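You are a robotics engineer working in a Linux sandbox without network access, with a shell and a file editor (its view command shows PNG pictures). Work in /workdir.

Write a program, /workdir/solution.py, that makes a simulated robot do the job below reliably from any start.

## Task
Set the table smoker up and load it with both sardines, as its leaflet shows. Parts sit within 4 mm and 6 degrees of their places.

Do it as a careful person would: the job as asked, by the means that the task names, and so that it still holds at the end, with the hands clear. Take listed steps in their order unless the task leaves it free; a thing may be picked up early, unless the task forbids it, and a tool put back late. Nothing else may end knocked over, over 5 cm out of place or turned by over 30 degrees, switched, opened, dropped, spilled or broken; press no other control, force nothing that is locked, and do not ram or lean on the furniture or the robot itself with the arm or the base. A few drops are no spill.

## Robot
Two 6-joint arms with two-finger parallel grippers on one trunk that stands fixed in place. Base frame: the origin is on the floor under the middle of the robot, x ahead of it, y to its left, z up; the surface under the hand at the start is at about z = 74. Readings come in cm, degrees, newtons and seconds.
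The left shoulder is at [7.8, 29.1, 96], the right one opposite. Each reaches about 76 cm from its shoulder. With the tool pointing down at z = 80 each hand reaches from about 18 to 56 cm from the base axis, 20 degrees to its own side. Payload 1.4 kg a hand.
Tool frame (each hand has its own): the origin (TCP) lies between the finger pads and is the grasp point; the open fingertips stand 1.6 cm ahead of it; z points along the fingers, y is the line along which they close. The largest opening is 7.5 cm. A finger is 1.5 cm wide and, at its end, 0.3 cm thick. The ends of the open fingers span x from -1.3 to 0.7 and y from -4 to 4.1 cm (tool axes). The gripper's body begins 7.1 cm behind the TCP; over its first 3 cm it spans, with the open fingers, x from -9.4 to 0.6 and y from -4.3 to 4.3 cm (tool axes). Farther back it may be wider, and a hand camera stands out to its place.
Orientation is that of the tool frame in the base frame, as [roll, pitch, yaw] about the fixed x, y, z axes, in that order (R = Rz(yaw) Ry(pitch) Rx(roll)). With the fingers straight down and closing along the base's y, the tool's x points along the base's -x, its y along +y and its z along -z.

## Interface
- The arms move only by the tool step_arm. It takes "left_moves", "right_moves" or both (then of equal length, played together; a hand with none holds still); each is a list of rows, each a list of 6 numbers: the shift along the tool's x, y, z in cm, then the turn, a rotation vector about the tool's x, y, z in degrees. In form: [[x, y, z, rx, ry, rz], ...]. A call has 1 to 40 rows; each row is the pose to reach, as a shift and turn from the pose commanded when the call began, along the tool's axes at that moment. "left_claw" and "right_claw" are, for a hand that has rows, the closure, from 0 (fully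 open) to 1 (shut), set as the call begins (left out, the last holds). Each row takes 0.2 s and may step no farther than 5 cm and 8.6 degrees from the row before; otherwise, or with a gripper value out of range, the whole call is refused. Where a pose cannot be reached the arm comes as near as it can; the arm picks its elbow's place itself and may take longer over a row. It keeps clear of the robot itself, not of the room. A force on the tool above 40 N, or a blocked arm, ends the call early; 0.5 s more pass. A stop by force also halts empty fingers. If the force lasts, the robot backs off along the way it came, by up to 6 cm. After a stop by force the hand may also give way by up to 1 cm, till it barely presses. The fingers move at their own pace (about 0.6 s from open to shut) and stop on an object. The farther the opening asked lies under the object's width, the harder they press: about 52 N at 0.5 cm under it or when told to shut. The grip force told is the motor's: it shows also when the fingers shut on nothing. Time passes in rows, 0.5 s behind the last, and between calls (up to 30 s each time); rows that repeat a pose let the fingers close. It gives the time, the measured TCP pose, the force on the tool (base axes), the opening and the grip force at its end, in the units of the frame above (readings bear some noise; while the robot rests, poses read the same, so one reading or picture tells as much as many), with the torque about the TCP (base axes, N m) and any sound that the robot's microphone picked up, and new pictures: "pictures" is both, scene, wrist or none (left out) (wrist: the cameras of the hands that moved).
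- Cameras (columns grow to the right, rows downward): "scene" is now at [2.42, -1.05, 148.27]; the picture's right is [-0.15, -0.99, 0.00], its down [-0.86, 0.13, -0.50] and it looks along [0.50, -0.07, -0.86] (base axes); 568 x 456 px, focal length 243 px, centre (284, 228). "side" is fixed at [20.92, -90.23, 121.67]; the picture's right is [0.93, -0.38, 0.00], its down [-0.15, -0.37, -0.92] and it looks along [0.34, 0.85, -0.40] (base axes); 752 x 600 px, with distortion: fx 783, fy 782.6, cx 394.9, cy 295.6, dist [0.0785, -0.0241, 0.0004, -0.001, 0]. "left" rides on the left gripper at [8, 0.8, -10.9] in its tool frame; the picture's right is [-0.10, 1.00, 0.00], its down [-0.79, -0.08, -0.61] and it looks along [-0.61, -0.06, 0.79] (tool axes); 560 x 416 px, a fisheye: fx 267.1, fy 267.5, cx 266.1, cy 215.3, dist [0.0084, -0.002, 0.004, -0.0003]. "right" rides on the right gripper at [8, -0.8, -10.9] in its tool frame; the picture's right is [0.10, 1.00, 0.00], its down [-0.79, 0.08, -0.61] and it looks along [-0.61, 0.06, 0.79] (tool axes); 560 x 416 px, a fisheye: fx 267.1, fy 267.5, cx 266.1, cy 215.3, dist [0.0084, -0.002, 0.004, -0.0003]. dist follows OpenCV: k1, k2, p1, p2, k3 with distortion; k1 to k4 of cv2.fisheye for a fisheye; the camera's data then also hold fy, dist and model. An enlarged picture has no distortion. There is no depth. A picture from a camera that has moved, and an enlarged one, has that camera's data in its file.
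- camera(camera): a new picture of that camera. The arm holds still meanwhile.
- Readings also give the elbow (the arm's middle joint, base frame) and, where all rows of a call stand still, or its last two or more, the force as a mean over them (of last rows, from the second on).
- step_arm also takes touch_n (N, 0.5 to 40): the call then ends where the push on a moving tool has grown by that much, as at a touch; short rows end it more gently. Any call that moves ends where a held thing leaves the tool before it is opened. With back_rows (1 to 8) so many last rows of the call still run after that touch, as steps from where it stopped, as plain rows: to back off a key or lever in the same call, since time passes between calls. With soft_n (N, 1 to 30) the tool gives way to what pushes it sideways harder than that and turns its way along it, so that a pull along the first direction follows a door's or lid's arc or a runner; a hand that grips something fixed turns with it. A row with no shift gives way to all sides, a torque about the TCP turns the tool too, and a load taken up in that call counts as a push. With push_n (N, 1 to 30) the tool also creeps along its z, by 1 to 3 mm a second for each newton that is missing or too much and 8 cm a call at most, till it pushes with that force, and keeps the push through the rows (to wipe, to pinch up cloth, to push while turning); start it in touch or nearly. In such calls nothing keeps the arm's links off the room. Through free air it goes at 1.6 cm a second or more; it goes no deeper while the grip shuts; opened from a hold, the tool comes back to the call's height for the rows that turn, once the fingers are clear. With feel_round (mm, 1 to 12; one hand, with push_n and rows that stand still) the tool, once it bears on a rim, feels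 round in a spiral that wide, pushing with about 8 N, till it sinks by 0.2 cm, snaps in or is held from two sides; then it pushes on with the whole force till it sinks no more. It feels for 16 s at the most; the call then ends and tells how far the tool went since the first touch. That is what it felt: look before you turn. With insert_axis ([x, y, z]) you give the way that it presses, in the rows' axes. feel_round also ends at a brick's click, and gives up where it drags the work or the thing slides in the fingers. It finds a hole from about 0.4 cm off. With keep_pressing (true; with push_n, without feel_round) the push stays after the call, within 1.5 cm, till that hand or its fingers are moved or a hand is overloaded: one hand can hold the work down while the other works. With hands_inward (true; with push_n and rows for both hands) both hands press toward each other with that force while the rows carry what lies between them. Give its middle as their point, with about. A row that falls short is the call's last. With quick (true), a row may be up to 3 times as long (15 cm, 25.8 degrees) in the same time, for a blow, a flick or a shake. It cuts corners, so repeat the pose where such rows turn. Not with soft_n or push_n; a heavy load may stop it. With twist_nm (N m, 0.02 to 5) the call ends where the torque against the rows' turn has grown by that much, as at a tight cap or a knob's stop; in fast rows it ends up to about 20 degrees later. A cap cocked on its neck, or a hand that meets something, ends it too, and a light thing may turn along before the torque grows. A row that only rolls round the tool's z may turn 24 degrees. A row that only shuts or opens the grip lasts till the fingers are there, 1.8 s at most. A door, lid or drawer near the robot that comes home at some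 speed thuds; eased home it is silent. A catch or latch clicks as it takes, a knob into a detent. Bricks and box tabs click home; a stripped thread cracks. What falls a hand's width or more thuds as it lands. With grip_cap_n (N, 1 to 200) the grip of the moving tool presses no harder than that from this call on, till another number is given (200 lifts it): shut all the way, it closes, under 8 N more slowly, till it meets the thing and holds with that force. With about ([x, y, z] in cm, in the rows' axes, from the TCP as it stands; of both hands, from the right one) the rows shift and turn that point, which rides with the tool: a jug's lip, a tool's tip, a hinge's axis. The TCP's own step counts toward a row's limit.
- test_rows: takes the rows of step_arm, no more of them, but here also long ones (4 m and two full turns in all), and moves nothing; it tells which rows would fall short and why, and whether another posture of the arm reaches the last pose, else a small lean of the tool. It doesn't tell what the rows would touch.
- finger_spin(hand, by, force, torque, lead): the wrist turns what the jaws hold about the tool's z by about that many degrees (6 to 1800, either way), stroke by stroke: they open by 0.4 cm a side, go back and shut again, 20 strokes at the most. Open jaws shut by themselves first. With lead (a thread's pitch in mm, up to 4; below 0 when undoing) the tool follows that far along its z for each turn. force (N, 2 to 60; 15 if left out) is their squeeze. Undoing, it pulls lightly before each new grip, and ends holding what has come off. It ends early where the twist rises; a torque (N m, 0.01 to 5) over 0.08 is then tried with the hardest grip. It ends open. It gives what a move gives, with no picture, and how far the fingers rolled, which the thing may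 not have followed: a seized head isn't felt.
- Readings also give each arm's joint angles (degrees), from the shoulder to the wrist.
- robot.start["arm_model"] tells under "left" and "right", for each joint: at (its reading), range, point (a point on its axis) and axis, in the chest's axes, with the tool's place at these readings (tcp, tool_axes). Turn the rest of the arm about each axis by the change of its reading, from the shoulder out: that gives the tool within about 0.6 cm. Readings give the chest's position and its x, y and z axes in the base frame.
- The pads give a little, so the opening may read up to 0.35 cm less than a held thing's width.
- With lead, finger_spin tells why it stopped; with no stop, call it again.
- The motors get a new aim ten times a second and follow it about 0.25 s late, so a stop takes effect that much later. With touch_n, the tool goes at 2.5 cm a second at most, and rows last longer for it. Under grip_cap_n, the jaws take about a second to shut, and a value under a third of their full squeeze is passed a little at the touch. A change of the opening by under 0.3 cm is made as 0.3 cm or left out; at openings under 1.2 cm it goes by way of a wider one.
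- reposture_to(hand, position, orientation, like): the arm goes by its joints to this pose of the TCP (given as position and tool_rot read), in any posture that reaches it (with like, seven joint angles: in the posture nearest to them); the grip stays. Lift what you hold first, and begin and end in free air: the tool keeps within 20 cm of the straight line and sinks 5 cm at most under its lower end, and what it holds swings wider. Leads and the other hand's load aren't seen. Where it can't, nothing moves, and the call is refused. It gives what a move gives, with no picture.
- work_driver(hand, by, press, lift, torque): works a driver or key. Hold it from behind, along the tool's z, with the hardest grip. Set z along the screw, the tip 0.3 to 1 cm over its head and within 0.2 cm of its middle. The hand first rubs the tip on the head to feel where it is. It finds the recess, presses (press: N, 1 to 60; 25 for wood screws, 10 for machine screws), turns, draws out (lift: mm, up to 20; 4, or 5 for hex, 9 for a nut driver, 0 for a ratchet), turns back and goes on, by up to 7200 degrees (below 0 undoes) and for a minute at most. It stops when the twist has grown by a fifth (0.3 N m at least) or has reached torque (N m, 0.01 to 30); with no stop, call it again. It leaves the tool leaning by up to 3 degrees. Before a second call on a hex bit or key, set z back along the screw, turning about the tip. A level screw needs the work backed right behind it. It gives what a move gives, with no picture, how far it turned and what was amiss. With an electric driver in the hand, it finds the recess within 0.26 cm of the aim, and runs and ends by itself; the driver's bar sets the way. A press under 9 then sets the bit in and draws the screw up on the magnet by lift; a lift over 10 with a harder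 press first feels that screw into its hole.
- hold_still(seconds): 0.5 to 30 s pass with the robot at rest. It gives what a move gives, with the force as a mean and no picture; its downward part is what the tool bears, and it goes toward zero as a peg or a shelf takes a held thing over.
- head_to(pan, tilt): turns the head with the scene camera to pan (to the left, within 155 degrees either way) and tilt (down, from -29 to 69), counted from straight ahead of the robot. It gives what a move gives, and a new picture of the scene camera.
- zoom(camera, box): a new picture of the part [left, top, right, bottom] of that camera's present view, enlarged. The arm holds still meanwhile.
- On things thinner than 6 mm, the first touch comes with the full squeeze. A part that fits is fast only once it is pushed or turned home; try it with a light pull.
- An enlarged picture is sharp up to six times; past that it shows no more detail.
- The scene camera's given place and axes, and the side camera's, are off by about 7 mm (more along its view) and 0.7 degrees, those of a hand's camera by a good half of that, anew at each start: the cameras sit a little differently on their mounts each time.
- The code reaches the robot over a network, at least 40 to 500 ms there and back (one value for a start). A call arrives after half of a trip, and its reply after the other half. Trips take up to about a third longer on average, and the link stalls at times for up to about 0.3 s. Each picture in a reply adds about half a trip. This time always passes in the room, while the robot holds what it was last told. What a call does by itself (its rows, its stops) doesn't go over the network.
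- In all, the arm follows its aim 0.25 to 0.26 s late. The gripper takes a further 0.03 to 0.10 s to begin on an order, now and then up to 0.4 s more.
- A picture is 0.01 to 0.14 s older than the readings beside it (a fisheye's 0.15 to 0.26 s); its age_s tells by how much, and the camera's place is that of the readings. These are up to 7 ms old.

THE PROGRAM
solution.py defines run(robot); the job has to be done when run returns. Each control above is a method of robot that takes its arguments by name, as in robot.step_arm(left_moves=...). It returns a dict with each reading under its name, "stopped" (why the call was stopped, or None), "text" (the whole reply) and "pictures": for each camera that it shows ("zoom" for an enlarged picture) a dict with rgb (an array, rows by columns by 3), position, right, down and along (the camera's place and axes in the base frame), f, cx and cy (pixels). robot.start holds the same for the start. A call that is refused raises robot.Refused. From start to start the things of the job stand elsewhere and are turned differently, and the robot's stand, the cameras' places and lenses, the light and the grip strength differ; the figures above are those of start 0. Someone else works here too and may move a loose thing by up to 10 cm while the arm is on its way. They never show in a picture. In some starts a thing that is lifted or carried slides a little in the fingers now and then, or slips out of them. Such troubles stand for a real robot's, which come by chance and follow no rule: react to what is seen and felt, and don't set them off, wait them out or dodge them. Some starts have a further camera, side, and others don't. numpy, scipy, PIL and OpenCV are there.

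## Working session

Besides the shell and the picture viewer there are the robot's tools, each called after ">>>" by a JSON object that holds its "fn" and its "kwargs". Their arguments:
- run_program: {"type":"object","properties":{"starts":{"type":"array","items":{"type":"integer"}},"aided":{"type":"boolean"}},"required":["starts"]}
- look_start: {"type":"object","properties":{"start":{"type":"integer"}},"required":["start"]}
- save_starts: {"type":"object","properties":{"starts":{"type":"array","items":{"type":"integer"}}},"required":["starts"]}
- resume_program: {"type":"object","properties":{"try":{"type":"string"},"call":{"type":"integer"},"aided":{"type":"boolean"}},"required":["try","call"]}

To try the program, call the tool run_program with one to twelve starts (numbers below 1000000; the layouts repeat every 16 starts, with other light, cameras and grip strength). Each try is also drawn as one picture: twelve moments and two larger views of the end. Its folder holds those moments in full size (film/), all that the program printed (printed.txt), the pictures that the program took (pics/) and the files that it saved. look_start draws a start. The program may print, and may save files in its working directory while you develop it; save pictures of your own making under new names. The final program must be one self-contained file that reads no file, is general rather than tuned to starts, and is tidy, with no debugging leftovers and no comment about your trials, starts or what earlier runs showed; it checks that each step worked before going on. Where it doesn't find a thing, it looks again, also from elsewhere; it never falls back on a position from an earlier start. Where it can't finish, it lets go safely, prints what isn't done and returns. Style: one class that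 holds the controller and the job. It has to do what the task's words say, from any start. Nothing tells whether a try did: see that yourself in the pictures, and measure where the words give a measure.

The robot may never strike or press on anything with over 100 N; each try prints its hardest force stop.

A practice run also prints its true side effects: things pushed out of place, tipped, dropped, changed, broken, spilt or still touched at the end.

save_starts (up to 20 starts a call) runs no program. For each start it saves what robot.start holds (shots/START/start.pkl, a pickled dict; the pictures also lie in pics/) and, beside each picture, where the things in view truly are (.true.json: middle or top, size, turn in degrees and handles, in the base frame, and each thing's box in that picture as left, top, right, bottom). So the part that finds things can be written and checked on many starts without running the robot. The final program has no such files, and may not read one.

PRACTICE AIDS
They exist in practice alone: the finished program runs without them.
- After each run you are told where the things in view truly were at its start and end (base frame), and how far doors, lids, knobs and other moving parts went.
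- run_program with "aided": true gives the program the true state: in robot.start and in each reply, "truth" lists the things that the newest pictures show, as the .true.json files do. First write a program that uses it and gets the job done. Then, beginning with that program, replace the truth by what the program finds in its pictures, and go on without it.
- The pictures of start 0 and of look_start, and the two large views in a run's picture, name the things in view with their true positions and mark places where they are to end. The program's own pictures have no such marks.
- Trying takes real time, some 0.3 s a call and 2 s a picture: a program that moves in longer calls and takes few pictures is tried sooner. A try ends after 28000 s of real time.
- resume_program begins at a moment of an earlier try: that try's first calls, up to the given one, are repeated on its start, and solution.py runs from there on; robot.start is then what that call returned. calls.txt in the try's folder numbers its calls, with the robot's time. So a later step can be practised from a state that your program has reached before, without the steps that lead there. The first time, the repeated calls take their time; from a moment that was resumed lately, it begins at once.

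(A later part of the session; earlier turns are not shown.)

```bash
cd /workdir; sed -n 1,420p src/p5_job.py
```

```text
# ---------------------------------------------------------------- the job

PARTS = ('stand', 'pan', 'lid', 'plate', 'burner', 'tray', 'sardine 1', 'sardine 2', 'rack', 'cup')
LEAST_SHARE = {'stand': .55, 'pan': .55, 'lid': .8, 'plate': .8, 'burner': .72, 'tray': .75, 'sardine': .68, 'rack': .6, 'cup': .65}
SQUEEZE, SMALL = {'sardine': 4, 'cup': 14}, ('sardine', 'cup')
HOVER, TRAY_FLOOR = 1, .4
HALVES = [(19, 74, -8, 46), (19, 74, -48, 8)]
LOOKOUTS = [(hand, tool((x, side * y, 97), 180, lean), (x - 14, x + 20, side * y - 24, side * y + 24))
            for hand, side in zip(HANDS, (1, -1)) for x, y, lean in ((38, 20, 0), (50, 18, 20))]
PARKED = {'left': tool((28, 38, 97)), 'right': tool((28, -38, 97))}
WEIGHT = {'stand': 11, 'burner': 1.2, 'pan': 4.5, 'cup': .3, 'plate': 2.3, 'rack': 1, 'sardine': .3, 'lid': 4}
GIVE = np.degrees(.01) / np.array([80, 80, 80, 10, 10, 10])  # degrees that a joint yields to one N cm
SAG, FRICTION = np.array([0, -.2, -.1, 0, 0, 0]), np.array([.38, 1.45, .95, .85, .8, .58])
STICTION = np.array([.08, .2, .28, .2, .1, .1])
JOINT_RANGE = np.array([[-140, -20, 19, -87.5, -87.5, -117.5], [140, 110, 170, 87.5, 87.5, 117.5]])
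FINGERTIPS = np.array([(.1, 0, 1.2), (-2, 0, 1.2), (.1, 1.5, 1.2), (.1, -1.5, 1.2), (.1, 0, -.5)])
TURN_WEIGHT = 7  # the miss in cm that counts as much as a radian
RESTING_LEAD, LONGEST_LEAD = 7, 8.3  # an aim much farther ahead of the tool makes the arm count as blocked
SEARCH = ((0, 0), (0, 0), (.2, 0), (-.2, 0), (0, .2), (0, -.2), (0, 0))
ROUNDS, MOST_TROUBLES, MOST_REPEATS = 50, 20, 5
Hold = namedtuple('Hold', 'name hand grasp origin')


class SmokerJob:
    """Keeps a Kalman filter over the poses of cameras, hands and parts, steers the soft arms by it, and does the job.
    A RuntimeError ends an attempt at a step; the step is then planned anew from what the cameras show."""

    def __init__(self, robot):
        self.robot = robot
        self.parent, self.local, self.given = {}, {}, {}
        frames = ('scene', 'left', 'right', 'left camera', 'right camera') + PARTS
        self.slot = {name: slice(6 * index, 6 * index + 6) for index, name in enumerate(frames)}
        self.covariance = np.zeros((6 * len(frames),) * 2)
        self.opening, self.command, self.lag, self.lag_covariance = {}, {}, {}, {}
        self.unsure, self.lost = set(), set(PARTS)
        self.done, self.flips, self.shunned, self.placings = [], [0, 180], [], dict.fromkeys(STEPS, 0)
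        self.hold = self.scene = self.ground = None
        self.note(robot.start)
        self.put('scene', None, EYE, spread((.7, .7, 1.2), .8))
        for hand in HANDS:
            self.put(hand, None, EYE, spread(.6, 3))
            self.put(hand + ' camera', hand, EYE, spread(.35, .4))
            self.given[hand + ' camera'] = inv(self.given[hand]) @ camera_pose(robot.start['pictures'][hand])
            self.command[hand] = self.given[hand]
            self.lag[hand] = np.c_[SAG, FRICTION]
            self.lag_covariance[hand] = np.array([np.diag([.6, .2 * friction]) ** 2 for friction in FRICTION])

    # ------------------------------------------------------------ where things are

    def put(self, name, parent, T, covariance):
        """Starts a frame afresh at T in its parent (None: the room)."""
        self.parent[name], self.local[name] = parent, T
        self.covariance[self.slot[name]] = self.covariance[:, self.slot[name]] = 0
        self.doubt(name, covariance)

    def doubt(self, name, covariance):
        self.covariance[self.slot[name], self.slot[name]] += covariance

    def base(self, name):
        return self.world(self.parent[name]) @ self.given.get(name, EYE)

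    def world(self, name):
        return EYE if name is None else self.base(name) @ self.local[name]

    def layout(self):
        return {name: self.world(name) for name in PARTS if name in self.local}

    def chain(self, name):
        """A frame and all that it rides on."""
        return [] if name is None else [name] + self.chain(self.parent.get(name))

    def holder(self, name):
        return next((link for link in self.chain(name) if link in HANDS), None)

    def group(self, name):
        """The parts that ride on a frame, with the frame itself if it is a part."""
        return [part for part in self.layout() if name in self.chain(part)]

    def relative(self, viewer, name):
        """A frame's pose as seen from another, and how nudges of all frames act on it."""
        T, effect = self.world(name), np.zeros((6, len(self.covariance)))
        for sign, frame in ((1, name), (-1, viewer)):
            for link in self.chain(frame):
                effect[:, self.slot[link]] += sign * lever(T[:3, 3] - self.world(link)[:3, 3]) @ both(self.base(link))
        return inv(self.world(viewer)) @ T, both(self.world(viewer)).T @ effect

    def uncertainty(self, viewer, name):
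        effect = self.relative(viewer, name)[1]
        return effect @ self.covariance @ effect.T

    def learn(self, viewer, name, information, pull):
        """Takes in evidence on the nudge of a frame's pose as seen from another."""
        effect = self.relative(viewer, name)[1]
        gain = self.covariance @ effect.T @ np.linalg.inv(np.eye(6) + information @ effect @ self.covariance @ effect.T)
        for frame in self.local:
            self.local[frame] = nudge(self.local[frame], gain[self.slot[frame]] @ pull)
        self.covariance -= gain @ information @ effect @ self.covariance
        self.covariance = (self.covariance + self.covariance.T) / 2

    def lay_flat(self, name, level):
        """Takes in that a part lies flat at this level in its parent."""
        T = self.local[name]
        information = np.diag([0, 0, 1 / .02, 1 / .002, 1 / .002, 0]) ** 2
        self.learn(self.parent[name], name, information, information @ between(T, flat(*T[:2, 3], level, heading(T))))

    def leeway(self, name):
        """How a part may have moved unnoticed, as a covariance in its parent."""
        if name in HANDS:
            return spread(.3, .6)
        if self.parent[name] in HANDS:
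            arm = lever(self.local[name][:3, 3])
            roll, swivel = 2 if kind(name) == 'sardine' else .3, .3 if self.opening[self.parent[name]] < 1 else 1.5
            return arm @ spread((.3, .02, .3), (roll, 3, swivel)) @ arm.T
        if name in self.unsure or (kind(name) == 'sardine' and self.parent[name] and name not in self.done):
            return spread((.3, .3, .3), (3, 3, 2 * (kind(name) not in ROUND)))
        play = .2 if self.parent[name] else 1
        return spread((.4 * play, .4 * play, 0), (0, 0, 3 * play * (kind(name) not in ROUND)))

    # ------------------------------------------------------------ looking

    def note(self, reply):
        for hand in HANDS:
            if hand + '_position' in reply:
                T = pose(reply[hand + '_position'], Rotation.from_euler('xyz', reply[hand + '_tool_rot'], degrees=True).as_matrix())
                if hand in self.local:
                    step = between(self.given[hand], T)
                    way, angle = np.linalg.norm(step[:3]), np.degrees(np.linalg.norm(step[3:]))
                    moved = min(1., 5 * way)
                    self.doubt(hand, spread(.05 * moved + .012 * way + .004 * angle, .15 * moved + .025 * way + .015 * angle))
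                    for name in self.layout():
                        if self.parent[name] == hand:
                            self.doubt(name, .002 * moved * self.leeway(name))
                self.given[hand], self.opening[hand] = T, reply[hand + '_opening']
        return reply

    def observe(self, camera, picture, focus):
        """Fits all that a picture shows. Gives for each part in view how well it fits, 1 being enough. Those in focus
        are also searched for where they may have been moved to, and are noted as lost or as found."""
        eye, hand, edges = inv(self.world(camera)), camera.split()[0], with_edges(picture)
        shown = [name for name, T in self.layout().items() if in_view(picture, apply(eye @ T, SKELETON[kind(name)])).mean() > .15]
        shown.sort(key=lambda name: np.linalg.norm((eye @ self.world(name))[:3, 3]) + 50 * (name in focus) + 50 * (name in self.unsure))
        held = [name for name in shown if self.holder(name)]
        standing, shares = [name for name in shown if name not in held], {}
        if hand in HANDS:
            for name in held:
                shares[name] = self.fit(camera, edges, [name], [name] * (name in focus))
            if held:
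                cover = [apply(self.relative(camera, name)[0], SKELETON[kind(name)]) for name in held]
                edges = with_edges(picture, np.vstack(cover))
            else:
                self.sight_fingers(hand, edges)
            steady = [name for name in standing if name not in self.unsure]
            if len(steady) > 1:
                self.fit(camera, edges, steady, [hand])
        for name in standing:
            suspects = [name, hand] if name in self.done and hand in HANDS else [name]
            shares[name] = self.fit(camera, edges, [name], suspects * (name in focus))
        if hand not in HANDS:
            for name in held:
                shares[name] = self.fit(camera, edges, [name], [self.holder(name), name] * (name in focus))
        shares = {name: share / LEAST_SHARE[kind(name)] for name, share in shares.items() if share is not None}
        self.lost |= {name for name in focus if shares.get(name, 1) < .65}
        self.lost -= {name for name in focus if shares.get(name, 0) > 1}
        return shares

    def fit(self, camera, picture, members, suspects):
        """Fits parts to a picture as one body and takes in the result. If they fit much better with the suspect
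        frames shifted, those are taken to have moved. Gives the share of edges found, or None if too few show."""
        name, eye = members[0], inv(self.world(camera))
        blockers = [(gripper_shape(self.opening[hand]), eye @ self.world(hand), .15 if camera.startswith(hand) else .5) for hand in HANDS]
        blockers += [(SHAPES[kind(other)], eye @ T, .08) for other, T in self.layout().items() if other not in members]
        shapes = [(SHAPES[kind(member)], self.relative(name, member)[0]) for member in members]
        T, effect = self.relative(camera, name)
        if kind(name) == 'sardine' and len(members) == 1:
            picture = with_edges(picture, picture['cover'], np.linalg.norm(T[:3, 3]))
        expected, least = effect @ self.covariance @ effect.T + spread(.05, .3), min(LEAST_SHARE[kind(member)] for member in members)
        found, moved = match(picture, shapes, T, expected, blockers), 0
        if found.count < 30:
            return None
        if suspects and found.count > 60:
            leeway = sum(effect[:, self.slot[frame]] @ self.leeway(frame) @ effect[:, self.slot[frame]].T for frame in suspects)
            for scale, margin in ((1, .08), (12, .15)):
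                if found.share < least or (scale == 1 and len(members) == 1):
                    looser = match(picture, shapes, T, expected + scale * leeway, blockers)
                    if looser.score > found.score + margin and looser.count > .8 * found.count and looser.share > .9 * least:
                        found, moved = looser, scale
        if found.share > .75 * least:
            for frame in suspects:
                self.doubt(frame, moved * self.leeway(frame))
            floor = spread(.12, .5) if len(members) > 1 else spread((.03, .03, .3), .25) if camera == 'scene' else spread(.02, .12)
            self.learn(camera, name, *tempered(found, floor))
        return found.share if found.count > 60 else None

    def sight_fingers(self, hand, picture):
        camera = hand + ' camera'
        found = match(picture, [(fingers_shape(self.opening[hand]), EYE)], self.relative(camera, hand)[0], self.uncertainty(camera, hand))
        if found.share > .5:
            self.learn(camera, hand, *tempered(found, spread(.05, .5)))

    def look(self, hand, *focus):
        return self.observe(hand + ' camera', self.robot.camera(camera=hand)['pictures'][hand], focus)

    def enlarge(self, points):
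        """A picture of these points of the room from the scene camera."""
        pixels = project(self.scene, apply(inv(self.world('scene')), points))
        size = np.array(self.scene['rgb'].shape[1::-1])
        low, high = np.clip(pixels.min(0), 0, size - 30), np.clip(pixels.max(0) + 1, 30, size)
        return self.robot.zoom(camera='scene', box=[int(edge) for edge in np.r_[low, high]])['pictures']['zoom']

    def close_up(self, parts):
        points = np.vstack([apply(T, SKELETON[kind(name)]) for name, T in parts])
        return self.enlarge(np.vstack([points + shift for shift in mirrored([(3, 3, 0)])]))

    def inspect(self, *focus):
        """Looks at these parts closely with the scene camera."""
        return self.observe('scene', self.close_up([(name, self.world(name)) for name in focus]), focus)

    def overview(self, region):
        return self.enlarge([(x, y, TABLE) for x in region[:2] for y in region[2:]])

    def viewpoints(self):
        """A camera and its pictures of regions of the table: first from the head, then from the free hands."""
        yield 'scene', [(self.overview(region), region) for region in HALVES]
        for hand, place, region in LOOKOUTS:
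            if not self.group(hand):
                self.park(HANDS[hand == 'left'])
                self.travel(hand, place)
                picture = self.robot.camera(camera=hand)['pictures'][hand]
                self.observe(hand + ' camera', picture, [])
                yield hand + ' camera', [(picture, region)]

    def find(self):
        """Searches for the lost parts, each with what it bears."""
        for camera, pictures in self.viewpoints():
            eye = self.world(camera)
            views = [(with_edges(picture), *from_above(picture, eye, region), region) for picture, region in pictures]
            for search_for in (self.find_flat, self.find_askew):
                for name in PARTS:
                    if name in self.lost and not self.holder(name):
                        search_for(name, camera, eye, views)
            if all(map(self.holder, self.lost)):
                return
        if self.lost != {'tray'} or self.ground is None:
            raise RuntimeError('not found: ' + ', '.join(sorted(self.lost)))

    def members(self, name):
        return [(SHAPES[kind(part)], self.relative(name, part)[0]) for part in self.group(name)] or [(SHAPES[kind(name)], EYE)]

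    def offers(self, name, eye, views, level, loose, things=()):
        """Likely poses of a part as seen from eye, the best first, each with the picture that shows it."""
        members, blockers = self.members(name), [(SHAPES[what], inv(eye) @ T, .08) for what, T in things]
        found = [(match(picture, members, inv(eye) @ T, turned(loose + spread(.3, .3), inv(eye)), blockers), picture)
                 for picture, view, above, region in views for T in candidates(view, above, region, kind(name), members, level, 6)]
        found.sort(key=lambda entry: -entry[0].share)
        return [(fit.pose, picture) for fit, picture in found if fit.share > LEAST_SHARE[kind(name)] - .1]

    def underneath(self, T, *ignored):
        """The parts that are known to stand where T is."""
        return {name for name, place in self.layout().items() if not (self.holder(name) or name in self.lost or name in ignored)
                and (np.abs(apply(inv(place), T[:3, 3])[:2]) < HALF_SIZE[kind(name)] + .5).all()}

    def find_flat(self, name, camera, eye, views):
        """Searches for a part lying flat on the table, or a fish on the tray."""
        what, group = kind(name), self.group(name)
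        loose = spread((.5, .5, .05), (.3, .3, 3 * (what not in ROUND)))
        for seen, picture in self.offers(name, eye, views, TABLE, loose):
            eye = self.world(camera)
            T = eye @ seen
            covered = self.underneath(T, *group)
            if covered - ({'tray'} if what == 'sardine' else set()):
                continue
            level = TABLE + TRAY_FLOOR * bool(covered)
            T = flat(*(T[:2, 3] + (eye[:2, 3] - T[:2, 3]) * (level - T[2, 3]) / (eye[2, 3] - T[2, 3])), level, heading(T))
            if len(group) > 1 and abs(heading(inv(self.world(name)) @ T)) > 90:
                T = T @ flat(yaw=180)
            picture = self.close_up([(name, T)]) if camera == 'scene' else picture
            if what == 'sardine':
                edges, wide = with_edges(picture), turned(4 * loose, inv(eye))
                fits = [match(edges, self.members(name), inv(eye) @ T @ flat(yaw=flip), wide) for flip in (0, 180)]
                T = eye @ max(fits, key=lambda fit: fit.score).pose
            doubt = spread((.7, .7, .03), (.1, .1, 3 * (what not in ROUND)))
            if self.confirm(name, camera, picture, flat(*T[:2, 3], level, heading(T)), doubt, False):
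                return

    def find_askew(self, name, camera, eye, views):
        """Searches for a part that was let go, lying in any way on other things near there."""
        if name in self.unsure:
            last, loose = self.world(name), spread((.5, .5, 1.2), (7, 7, 3 * (kind(name) not in ROUND)))
            things = others(self.layout(), *self.group(name), *self.lost, *filter(self.holder, self.layout()))
            for seen, picture in self.offers(name, eye, views, max(last[2, 3], TABLE + .7), loose, things):
                T = self.world(camera) @ seen
                if np.linalg.norm(T[:2, 3] - last[:2, 3]) < 10:
                    if self.confirm(name, camera, self.close_up([(name, T)]) if camera == 'scene' else picture, T, loose, True):
                        return

    def confirm(self, name, camera, picture, T, covariance, unsure):
        """Takes a part to be at T if the picture bears that out."""
        before, was_unsure = (self.parent.get(name), self.local.get(name)), set(self.unsure)
        self.put(name, None, T, covariance)
        (self.unsure.add if unsure else self.unsure.discard)(name)
        shares = self.observe(camera, picture, [name])
        if max(shares.get(part, 0) for part in self.group(name)) > 1:
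            self.lost -= set(self.group(name))
            return True
        if before[1] is None:
            del self.local[name], self.parent[name]
        else:
            self.put(name, *before, covariance)
        self.unsure = was_unsure
        return False

    # ------------------------------------------------------------ moving

    def sag(self, hand, q):
        """How far the joints yield to the load at these angles."""
        if self.hold is None or self.parent[self.hold.name] != hand:
            return np.zeros(6)
        heights = [(forward(hand, q + step) @ self.local[self.hold.name])[2, 3] for step in np.vstack([np.zeros(6), np.eye(6)])]
        return -WEIGHT[kind(self.hold.name)] * GIVE * np.degrees(np.array(heights[1:]) - heights[0])

    def drive(self, hand, route):
        """Leads the joints along a route of readings. Each joint's aim is set beyond its goal by its sag and its
        friction, and both are learnt from where the moves end. A long lead is eased off at the end; friction then holds."""
        start, aim = joints(hand, self.given[hand])[:6], joints(hand, self.command[hand])[:6]
        lag, aims, way, last = self.lag[hand], [], np.zeros(6), start.copy()
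        for q in route:
            moving = np.abs(q - last) > .03
            way[moving], last[moving] = np.sign(q - last)[moving], q[moving]
            lead = lag[:, 0] + way * lag[:, 1] - self.sag(hand, q)
            length = np.linalg.norm((forward(hand, q + lead) - forward(hand, q))[:3, 3])
            aim = np.where((way != 0) | (len(route) > 6), q + lead * min(1, LONGEST_LEAD / length), aim)
            aims.append(aim)
        self.send(hand, aims + [aim, aim - .8 * way * lag[:, 1]] * int(length > RESTING_LEAD))
        end = joints(hand, self.given[hand])[:6]
        far, short = np.abs(end - start)[1:4].sum(), aim - end + self.sag(hand, end)
        for j, covariance in enumerate(self.lag_covariance[hand]):
            covariance += np.diag([.05 + (.012 if j in (1, 2, 3) else .004) * far, .01 + .002 * far]) ** 2
            if way[j]:
                seen = np.array([1, way[j]])
                gain = covariance @ seen / (seen @ covariance @ seen + STICTION[j] ** 2)
                lag[j] += gain * (short[j] - seen @ lag[j])
                covariance -= np.outer(gain, seen @ covariance)
        lag[:, 1] = np.clip(lag[:, 1], .55 * FRICTION, 1.6 * FRICTION)

    def send(self, hand, aims):
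        """Commands these joint angles one after another, in rows short enough."""
        poses = [self.command[hand]]
        for aim in aims:
            start, step = poses[-1], between(poses[-1], forward(hand, np.clip(aim, *JOINT_RANGE)))
            count = int(max(np.linalg.norm(step[:3]) / 4.5, np.degrees(np.linalg.norm(step[3:])) / 8)) + 1
            poses += [nudge(start, step * (index + 1) / count) for index in range(count)]
        poses = poses[1:] + poses[-1:]
        for first in range(0, len(poses), 40):
            steps = [between(EYE, inv(self.command[hand]) @ T) for T in poses[first:first + 40]]
            rows = [[float(value) for value in np.r_[step[:3], np.degrees(step[3:])]] for step in steps]
            reply = self.note(self.robot.step_arm(**{hand + '_moves': rows}))
            self.command[hand] = poses[first:first + 40][-1]
            if reply['stopped']:
                self.command[hand] = self.given[hand]
                self.lag_covariance[hand][:, 0, 0] += 1
                if 'left the tool' in reply['stopped'] and self.group(hand):
                    self.drop()
                raise RuntimeError(f"the {hand} hand was stopped: {reply['stopped']}")

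    def grip(self, hand, opening, squeeze=200):
        rows = [[0.] * 6] * (10 if squeeze < 200 else 4)
        closure = float(np.clip(1 - opening / 7.5, 0, 1))
        self.note(self.robot.step_arm(**{hand + '_moves': rows, hand + '_claw': closure}, grip_cap_n=squeeze))

    def move(self, hand, *goals, pace=2.0):
        """Takes the true tool through these poses, easing in and out of each."""
        route, start = [], self.world(hand)
        for goal in goals:
            route += [within_reach(hand, T @ inv(self.local[hand])) for T in eased(start, goal, pace)]
            start = goal
        self.drive(hand, route)

    def travel(self, hand, goal):
        """Goes up, across just high enough to clear everything, and down to goal."""
        start, load = self.world(hand), self.group(hand)
        points = np.vstack([hull(self.opening[hand])] + [apply(inv(start) @ self.world(name), SKELETON[kind(name)]) for name in load])
        across = np.array(eased(flat(z=-start[2, 3]) @ start, flat(z=-goal[2, 3]) @ goal, 2))
        swept, things = apply(across, points), others(self.layout(), *load)
        strays = [apply(self.world(part), SKELETON[kind(part)])[:, 2].max() - TABLE for name in self.lost - set(load) for part in self.group(name)]
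        unknown = max(strays + [TALLEST])
        if load and not strays:
            unknown *= beyond(swept, self.ground) > 2
        berth = 2.2 + 2 * np.sqrt(self.uncertainty(None, hand)[2, 2])
        height = max(min(start[2, 3], goal[2, 3]), TABLE + berth - (swept[..., 2] - unknown).min())
        while room(swept + [0, 0, height], things).min() < berth:
            height += .5
        self.move(hand, *(flat(z=max(0, height - T[2, 3])) @ T for T in (start, goal)), goal, pace=2.0 if load else 3.0)

    def park(self, hand):
        """Takes a hand out of the way. The last bit goes by reposture_to, after which its command is known for sure."""
        if self.command[hand] is not PARKED[hand]:
            if self.scene is not None:
                self.travel(hand, PARKED[hand])
            orientation = Rotation.from_matrix(PARKED[hand][:3, :3]).as_euler('xyz', degrees=True)
            self.note(self.robot.reposture_to(hand=hand, position=PARKED[hand][:3, 3].tolist(), orientation=orientation.tolist()))
            self.command[hand], self.lag[hand][:, 0] = PARKED[hand], SAG

    def miss(self, frame, points, goal):
        """How far points of a frame are from where they would be with the frame at goal."""
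        return apply(goal, points) - apply(self.world(frame), points)

    def is_near(self, frame, points, goal, sideways, upright=np.inf):
        shifts = self.miss(frame, points, goal)
        return np.linalg.norm(shifts[:, :2], axis=1).max() < sideways and abs(shifts[:, 2].mean()) < upright and np.ptp(shifts[:, 2]) < 2.6 * upright

    def trim(self, frame, points, goal, upright_weight):
        """Shifts points of a hand or its load toward goal by a small step, turning only joints that are worth their stiction.
        Tells whether they followed."""
        hand, shifts, weights = self.holder(frame), self.miss(frame, points, goal), np.array([1, 1, upright_weight])
        riding = apply(inv(self.given[hand]) @ self.world(frame), points)
        q = joints(hand, self.given[hand])[:6]
        now, *stepped = (forward(hand, q + step) for step in np.vstack([np.zeros(6), .01 * np.eye(6)]))
        effects = [np.r_[((apply(T, riding) - apply(now, riding)) * weights).ravel(), TURN_WEIGHT * between(now, T)[3:]] for T in stepped]
```

```bash
cd /workdir; sed -n 421,791p src/p5_job.py
```

```text
        slope = np.vstack([np.transpose(effects) / .01, .04 * np.eye(6)])
        wanted = np.r_[(shifts * weights).ravel(), TURN_WEIGHT * between(self.world(frame), goal)[3:], np.zeros(6)]
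        plans = []
        for used in map(np.array, itertools.product((False, True), repeat=6)):
            if used.any():
                step = np.zeros(6)
                step[used] = np.linalg.lstsq(slope[:, used], wanted, rcond=None)[0]
                beyond = (np.abs(np.clip(q + step, *(JOINT_RANGE + [[1.5], [-1.5]])) - q - step)[used] ** 2).sum()
                plans.append((((slope @ step - wanted) ** 2).sum() + .5 * ((slope * STICTION)[:, used] ** 2).sum() + beyond, step))
        step = min(plans, key=lambda plan: plan[0])[1]
        self.drive(hand, [q + step * share for share in (.3, .7, 1)])
        return (slope @ step) @ slope @ (joints(hand, self.given[hand])[:6] - q) > .2 * ((slope @ step) ** 2).sum()

    def steer(self, frame, points, goal, watch, sideways):
        """Brings points of a hand or its load to goal() by the arm's readings, till watch() no longer shows a miss.
        Where they don't follow, it stops pushing."""
        hand, stalls = self.holder(frame), 0
        for _ in range(3):
            for _ in range(7):
                if self.is_near(frame, points, goal(), sideways, .3) or stalls == 3:
                    break
                if not stalls:
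                    lag = self.lag[hand].copy()
                stalls = 0 if self.trim(frame, points, goal(), sideways / .3) else stalls + 1
            if stalls == 3:
                self.relax(hand, lag)
            watch()
            if self.is_near(frame, points, goal(), 1.3 * sideways, .4) or stalls == 3:
                break
        if not self.is_near(frame, points, goal(), 1, 1):
            raise RuntimeError(f'the {hand} hand does not get where it should')

    def relax(self, hand, lag):
        """Takes the push out of a hand that has met something, and goes back to the lag known before that."""
        self.lag[hand], q = lag, joints(hand, self.given[hand])[:6]
        self.send(hand, [q + lag[:, 0] - self.sag(hand, q)])

    def lower(self, frame, points, above, level, sideways):
        """Lowers points of a hand or its load bit by bit to above(level), keeping them in line. Ends early on contact."""
        hand = self.holder(frame)
        aim, waited, stalls = np.inf, 0, 0
        while True:
            height = -self.miss(frame, points, above(0))[:, 2].mean()
            in_line = self.is_near(frame, points, above(0), sideways) or waited == 2
            stalls = (stalls + 1) * (height > aim + .25)
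            if not stalls:
                lag = self.lag[hand].copy()
            if height < level + .15 or stalls == 3 or (in_line and height > aim + .7):
                self.lag[hand] = lag
                return height
            if in_line or aim == np.inf:
                aim = min(aim, height)
                aim -= np.clip(aim - level, .3, .6) * in_line
            waited = (waited + 1) * (not in_line)
            self.trim(frame, points, above(aim), .6)

    # ------------------------------------------------------------ handling

    def pick(self, name, hand, grasp):
        """Shuts the hand on a part, watching all the way down that the part stays where it was."""
        what, planned = kind(name), self.world(name)

        def above(height):
            return flat(z=height) @ self.world(name) @ grasp.pose

        def watch():
            self.look(hand, name)
            if name in self.lost or np.linalg.norm(self.miss(name, SKELETON[what], planned), axis=1).max() > 3:
                raise RuntimeError(f'the {name} is not where it was')

        wide, things = min(grasp.opening + 1, 7.5), others(self.layout(), name)
        opening = wide if (room(apply(above(0), hull(wide)), things) > BERTH + .15).all() else grasp.opening
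        tight = [height for height in np.arange(0, 5, .2) if room(apply(above(height), hull(opening)), things).min() < .45]
        top = max([2 * (grasp.centre[2] - (grasp.pose @ [.1, 0, 1.6, 1])[2])] + tight)
        self.travel(hand, above(7))
        self.grip(hand, opening)
        watch()
        self.move(hand, above(top + 1.3), pace=1.2)
        watch()
        for _ in range(3):
            self.steer(hand, FINGERTIPS, lambda: above(top + .8), watch, .2)
            if self.lower(hand, FINGERTIPS, above, .05, .22) < .45:
                break
        else:
            raise RuntimeError(f'the fingers do not get round the {name}')
        watch()
        self.hold = Hold(name, hand, grasp, self.world(name))
        self.grip(hand, 0, SQUEEZE.get(what, 200))
        if not self.is_gripping():
            raise RuntimeError(f'the fingers shut to {self.opening[hand]} cm on the {name}')

    def is_gripping(self):
        width = self.hold.grasp.width
        return max(width - .7, .1) < self.opening[self.hold.hand] < width + .4

    def lift(self, name, hand, grasp, height=3.5):
        """Picks a part and takes it up; between the pads it is squared up."""
        self.pick(name, hand, grasp)
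        step, square = between(EYE, inv(grasp.pose) @ self.relative(name, hand)[0]), grasp.width < 1
        T = inv(grasp.pose @ nudge(EYE, step * [1, 0, 1, kind(name) == 'sardine', 1, not square]))
        arm, roll = lever(T[:3, 3]), 2 if kind(name) in ('pan', 'sardine') else .7
        self.put(name, hand, T, arm @ spread((.15, .05, .15), (roll, 2, .6 if square else 2)) @ arm.T)
        self.unsure.discard(name)
        self.lag_covariance[hand][1:5, 0, 0] += .1
        self.move(hand, flat(z=height) @ self.world(hand), pace=height / 4)
        self.watch_load()

    def watch_load(self, support=None):
        """Looks at the load and at what it is to stand on. A small load, which is easily hidden, is told by its width."""
        name, hand = self.hold[:2]
        self.look(hand, name, *self.chain(support))
        if not self.is_gripping() or (name in self.lost and kind(name) not in SMALL):
            raise RuntimeError(f'the {name} is not in the hand as it was')
        if support:
            self.inspect(name, *self.chain(support))
        self.lost.discard(name)
        if support in self.lost:
            raise RuntimeError(f'the {support} is not where it was')

    def seat(self, place, from_afar):
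        """Takes the load to its place in its support, lining it up above each narrow passage on the way.
        Where it catches, it is drawn up and tried again a little to one side."""
        name, hand = self.hold[:2]
        what = kind(name)
        (support, _, gates, clearance, _, bias), foot, shift = SEATS[what], FOOT[what], (0, 0)
        bottom, deep_enough = (0, .7 * gates[-1]) if gates[-1] else (.12, 1.2)

        def above(height):
            return flat(-bias, 0, height) @ self.world(support) @ place @ flat(*shift)

        def watch():
            self.watch_load(support)

        def heights():
            return -self.miss(name, foot, above(0))[:, 2]

        def passes(gate, level):
            hover = gate + (1 if gate else .6)
            if heights().min() < hover - 1:
                self.move(hand, flat(z=hover - heights().min()) @ self.world(hand), pace=.6)
                watch()
            self.steer(name, foot, lambda: above(hover), watch, .55 * clearance)
            self.lower(name, foot, above, max(gate - 1, level), .65 * clearance)
            watch()
            if heights().max() > max(gate - .45, deep_enough):
                return False
            return gate - 1 < level or self.lower(name, foot, above, level, .65 * clearance) < level + 1

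        if from_afar:
            self.travel(hand, above(gates[0] + 3) @ inv(self.local[name]))
            watch()
            self.move(hand, above(gates[0] + 1.6) @ inv(self.local[name]), pace=1)
        watch()
        for attempt, shift in enumerate(SEARCH):
            ahead = [gate for gate in gates if gate < heights().max() + .45] or gates[-1:]
            shift = np.multiply(shift, heights().max() > deep_enough)
            if all(passes(gate, level) for gate, level in zip(ahead, [*np.add(ahead[1:], .8), bottom])):
                if self.is_near(name, foot.mean(0)[None], above(0), .18 + .03 * attempt):
                    break
        if heights().max() > 2:
            raise RuntimeError(f'the {name} does not go into its seat')
        self.placings[name] += 1
        self.let_go(support)

    def put_down(self, goal):
        """Stands the load on the table."""
        name, hand = self.hold[:2]
        self.travel(hand, flat(z=4) @ goal @ inv(self.local[name]))
        for height in (2, 1):
            self.look(hand, name)
            self.inspect(name)
            self.move(hand, flat(z=height) @ goal @ inv(self.local[name]), pace=1)
        self.lower(name, FOOT[kind(name)], lambda height: flat(z=height) @ goal, -.1, .4)
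        self.let_go()

    def release(self):
        """Lowers the load, if there still is one, till it stands on something, and lets go."""
        hand, start = self.hold.hand, self.world(self.hold.hand)
        try:
            if self.group(hand) and not self.is_gripping():
                self.drop()
            elif self.group(hand) and self.hold.name != 'stand':
                self.lower(hand, FINGERTIPS, lambda height: flat(z=height - 8) @ start, 0, 1)
        finally:
            self.let_go()

    def drop(self):
        """Takes the load to have slipped out and fallen."""
        name = self.hold.name
        T = fallen(kind(name), self.world(name), others(self.layout(), *self.group(name)))
        self.put(name, None, T, spread((1, 1, .4), 4))
        self.unsure.add(name)
        self.lost.add(name)

    def let_go(self, support=None):
        """Opens the hand, draws it up clear of the part and looks how that lies."""
        (name, hand, grasp, _), self.hold = self.hold, None
        if self.parent[name] == hand:
            T, upright = self.relative(support, name)[0], kind(name) in ROUND
            doubt = self.uncertainty(support, name) + spread(.12, 3 if upright else 1.2)
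            self.put(name, support, flat(*T[:3, 3], heading(T)) if upright else T, doubt)
        self.unsure.add(name)
        self.grip(hand, min(max(grasp.opening, self.opening[hand] + .6), 7.5))
        self.lag_covariance[hand][1:5, 0, 0] += .1
        self.move(hand, flat(z=2.5) @ self.world(hand), flat(z=5.5) @ self.world(hand), pace=1.2)
        self.look(hand, name)

    def can_carry_off(self):
        """Whether the load is held and nothing is in its way upward."""
        name, hand = self.hold[:2]
        swept = apply(self.world(name), SKELETON[kind(name)]) + np.arange(1, 9, .25)[:, None, None] * [0, 0, 1]
        free = room(swept, others(self.layout(), *self.group(name))).min() > .15
        return free and name != 'stand' and self.parent[name] == hand and self.is_gripping()

    # ------------------------------------------------------------ the steps

    def arrange(self):
        """One move toward a stand that the arms reach well: a slide, held by its ring just off the table, or else a
        neighbour put aside. Tells whether there was one to make."""
        layout = self.layout()
        cost, route = best_slide(layout, self.done, self.ground, self.flips)
        neighbour = cost > CRAMPED and clearing(layout, self.done, self.ground, self.flips, cost)
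        if neighbour:
            self.shift(*neighbour)
            return True
        hand, grasp, route = stroke(layout, self.done, route, self.shunned)
        if route:
            self.lift('stand', hand, grasp, HOVER)
            for goal in route:
                self.move(hand, flat(z=HOVER) @ goal @ grasp.pose, pace=.8)
                self.watch_load()
            self.lower(hand, FINGERTIPS, lambda height: flat(z=height) @ route[-1] @ grasp.pose, -.2, 1)
            self.let_go()
        return bool(route)

    def shift(self, name, plan):
        self.lift(name, plan.hand, plan.grasp)
        self.put_down(plan.goal)

    def step(self, name):
        """Takes a part to its seat, or makes a move that has to come before that."""
        layout, what = self.layout(), kind(name)
        support, loose = SEATS[what].support, self.parent[name] is None
        if name == 'sardine 1' and loose and 'sardine 2' not in self.done:
            self.flips = list(outlook(layout, self.done, layout['stand'][None], [0, 180])[1])
        goal = seat_pose(name, layout, self.flips[0] * (what == 'sardine'))
        plan = transfer(name, layout, goal, rise(name), self.ground, self.shunned)
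        sideways, _, _, angle = self.offset(name)
        from_afar = sideways > 1.6 or angle > 15
        if from_afar and loose and (name == 'pan' or name == 'burner' and plan.cost > 2) and self.arrange():
            return
        if from_afar and plan.cost > DETOUR + 1:
            first = stopover(name, layout, goal, self.ground, self.shunned)
            if first.cost + TOLL < plan.cost:
                return self.shift(name, first)
        if not from_afar and plan.cost == np.inf:
            plan = transfer(name, {**layout, name: self.nearest_seat(name)}, goal, 0, self.ground, self.shunned)
        if plan.cost == np.inf:
            raise RuntimeError(f'no hand reaches the {name} and its seat')
        self.lift(name, plan.hand, plan.grasp, 3.5 if from_afar else .5)
        self.seat(inv(layout[support]) @ plan.goal, from_afar)

    def nearest_seat(self, name):
        seats = [seat_pose(name, self.layout(), flip) for flip in (self.flips if kind(name) == 'sardine' else (0, 180))]
        return min(seats, key=lambda T: abs(heading(inv(T) @ self.world(name))))

    def offset(self, name):
        """How far a part is from its seat: sideways, in height, in tilt and in heading."""
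        T = inv(self.nearest_seat(name)) @ self.world(name)
        return np.linalg.norm(T[:2, 3]), abs(T[2, 3]), tilt(T), abs(heading(T)) * (kind(name) not in ROUND)

    def seated(self, name):
        sideways = min(.2 + .04 * self.placings[name], .39)
        if name in self.done:
            sideways = sideways + .07 if kind(name) == 'sardine' else .45
        return (np.array(self.offset(name)) < (sideways, SEATS[kind(name)].slack, 5.5, 4.5)).all()

    def still_seated(self, name):
        if not self.seated(name):
            self.doubt(name, 25 * self.leeway(name))
            self.inspect(*self.chain(name))
        return self.seated(name)

    def locate(self):
        """Checks where the parts are that nothing covers, and searches for those that are not there."""
        if self.scene is None:
            self.scene = self.note(self.robot.head_to(pan=0, tilt=56))['pictures']['scene']
            self.given['scene'] = camera_pose(self.scene)
        else:
            fits = [self.observe('scene', self.overview(region), []) for region in HALVES]
            for name in filter(self.is_exposed, self.layout()):
                if name in self.lost | self.unsure or max(shares.get(name, 0) for shares in fits) < 1:
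                    fit = self.inspect(*self.chain(name)).get(name)
                    if fit is not None:
                        (self.lost.add if fit < (.7 if self.parent[name] else 1) else self.lost.discard)(name)
            self.lost = set(filter(self.is_exposed, self.lost))
        if self.lost:
            self.find()
            for hand in HANDS:
                self.park(hand)

    def is_exposed(self, name):
        covered = name in self.done and name != 'pan' and kind(name) != kind(max(self.done, key=STEPS.index))
        return not covered and not self.holder(name)

    def take_stock(self):
        """Frees the hands and takes them out of the way, looks where everything is, and judges what is done."""
        if self.hold and not self.can_carry_off():
            self.release()
        for hand in HANDS:
            self.park(hand)
        self.locate()
        if self.hold:
            name, hand, grasp, origin = self.hold
            self.put_down(resting_place(name, self.layout(), self.ground, hand, grasp._replace(pose=inv(self.local[name])), origin))
            return self.take_stock()
        if self.ground is None:
            self.ground = known_table(self.layout())
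        self.done = [name for name in self.done if not self.is_exposed(name) or self.still_seated(name)]
        for name in self.to_do()[:1]:
            support, level, _, _, slack, _ = SEATS[kind(name)]
            if name in self.unsure and self.offset(name)[0] < 1.6:
                if self.parent[name] != support:
                    self.put(name, support, self.relative(support, name)[0], self.uncertainty(support, name))
                self.settle(name, level, slack)
                self.inspect(*self.chain(name))
            if self.parent[name] == support and name not in self.unsure | self.lost and self.seated(name):
                self.done.append(name)
        for name in self.unsure & {name for name in PARTS if self.parent[name] is None}:
            self.settle(name, TABLE + TRAY_FLOOR * ('tray' in self.underneath(self.world(name))), .6)

    def settle(self, name, level, slack):
        """Takes a part that was let go as lying flat at this level, if it looks so."""
        foot = FOOT[kind(name)]
        heights = apply(self.local[name], foot)[:, 2] - foot[:, 2] - level
        if (tilt(self.local[name]) < 4.5 if kind(name) in ROUND else np.ptp(heights) < .55) and abs(heights.mean()) < slack:
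            self.lay_flat(name, level)
            self.unsure.discard(name)

    def to_do(self):
        return [name for name in STEPS if name not in self.done]

    def give_up(self):
        """Puts down what is held where it came from, takes the hands away and tells what is not done."""
        actions = [lambda: self.hold and self.can_carry_off() and self.put_down(self.hold.origin), lambda: self.hold and self.release()]
        for action in actions + [lambda hand=hand: self.park(hand) for hand in HANDS]:
            try:
                action()
            except (RuntimeError, self.robot.Refused) as trouble:
                print(trouble)
        print('Not done:', ', '.join(self.to_do()) or 'the last check')

    def run(self):
        troubles = []
        for _ in range(ROUNDS):
            try:
                self.take_stock()
                if not self.to_do():
                    return print('The smoker is set up and loaded.')
                self.step(self.to_do()[0])
            except (RuntimeError, self.robot.Refused) as trouble:
                print(trouble)
                self.shunned += [(hand, self.world(hand)) for hand in HANDS]
                troubles.append(str(trouble))
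                if len(troubles) == MOST_TROUBLES or troubles.count(troubles[-1]) == MOST_REPEATS:
                    break
        self.give_up()


def run(robot):
    SmokerJob(robot).run()
```

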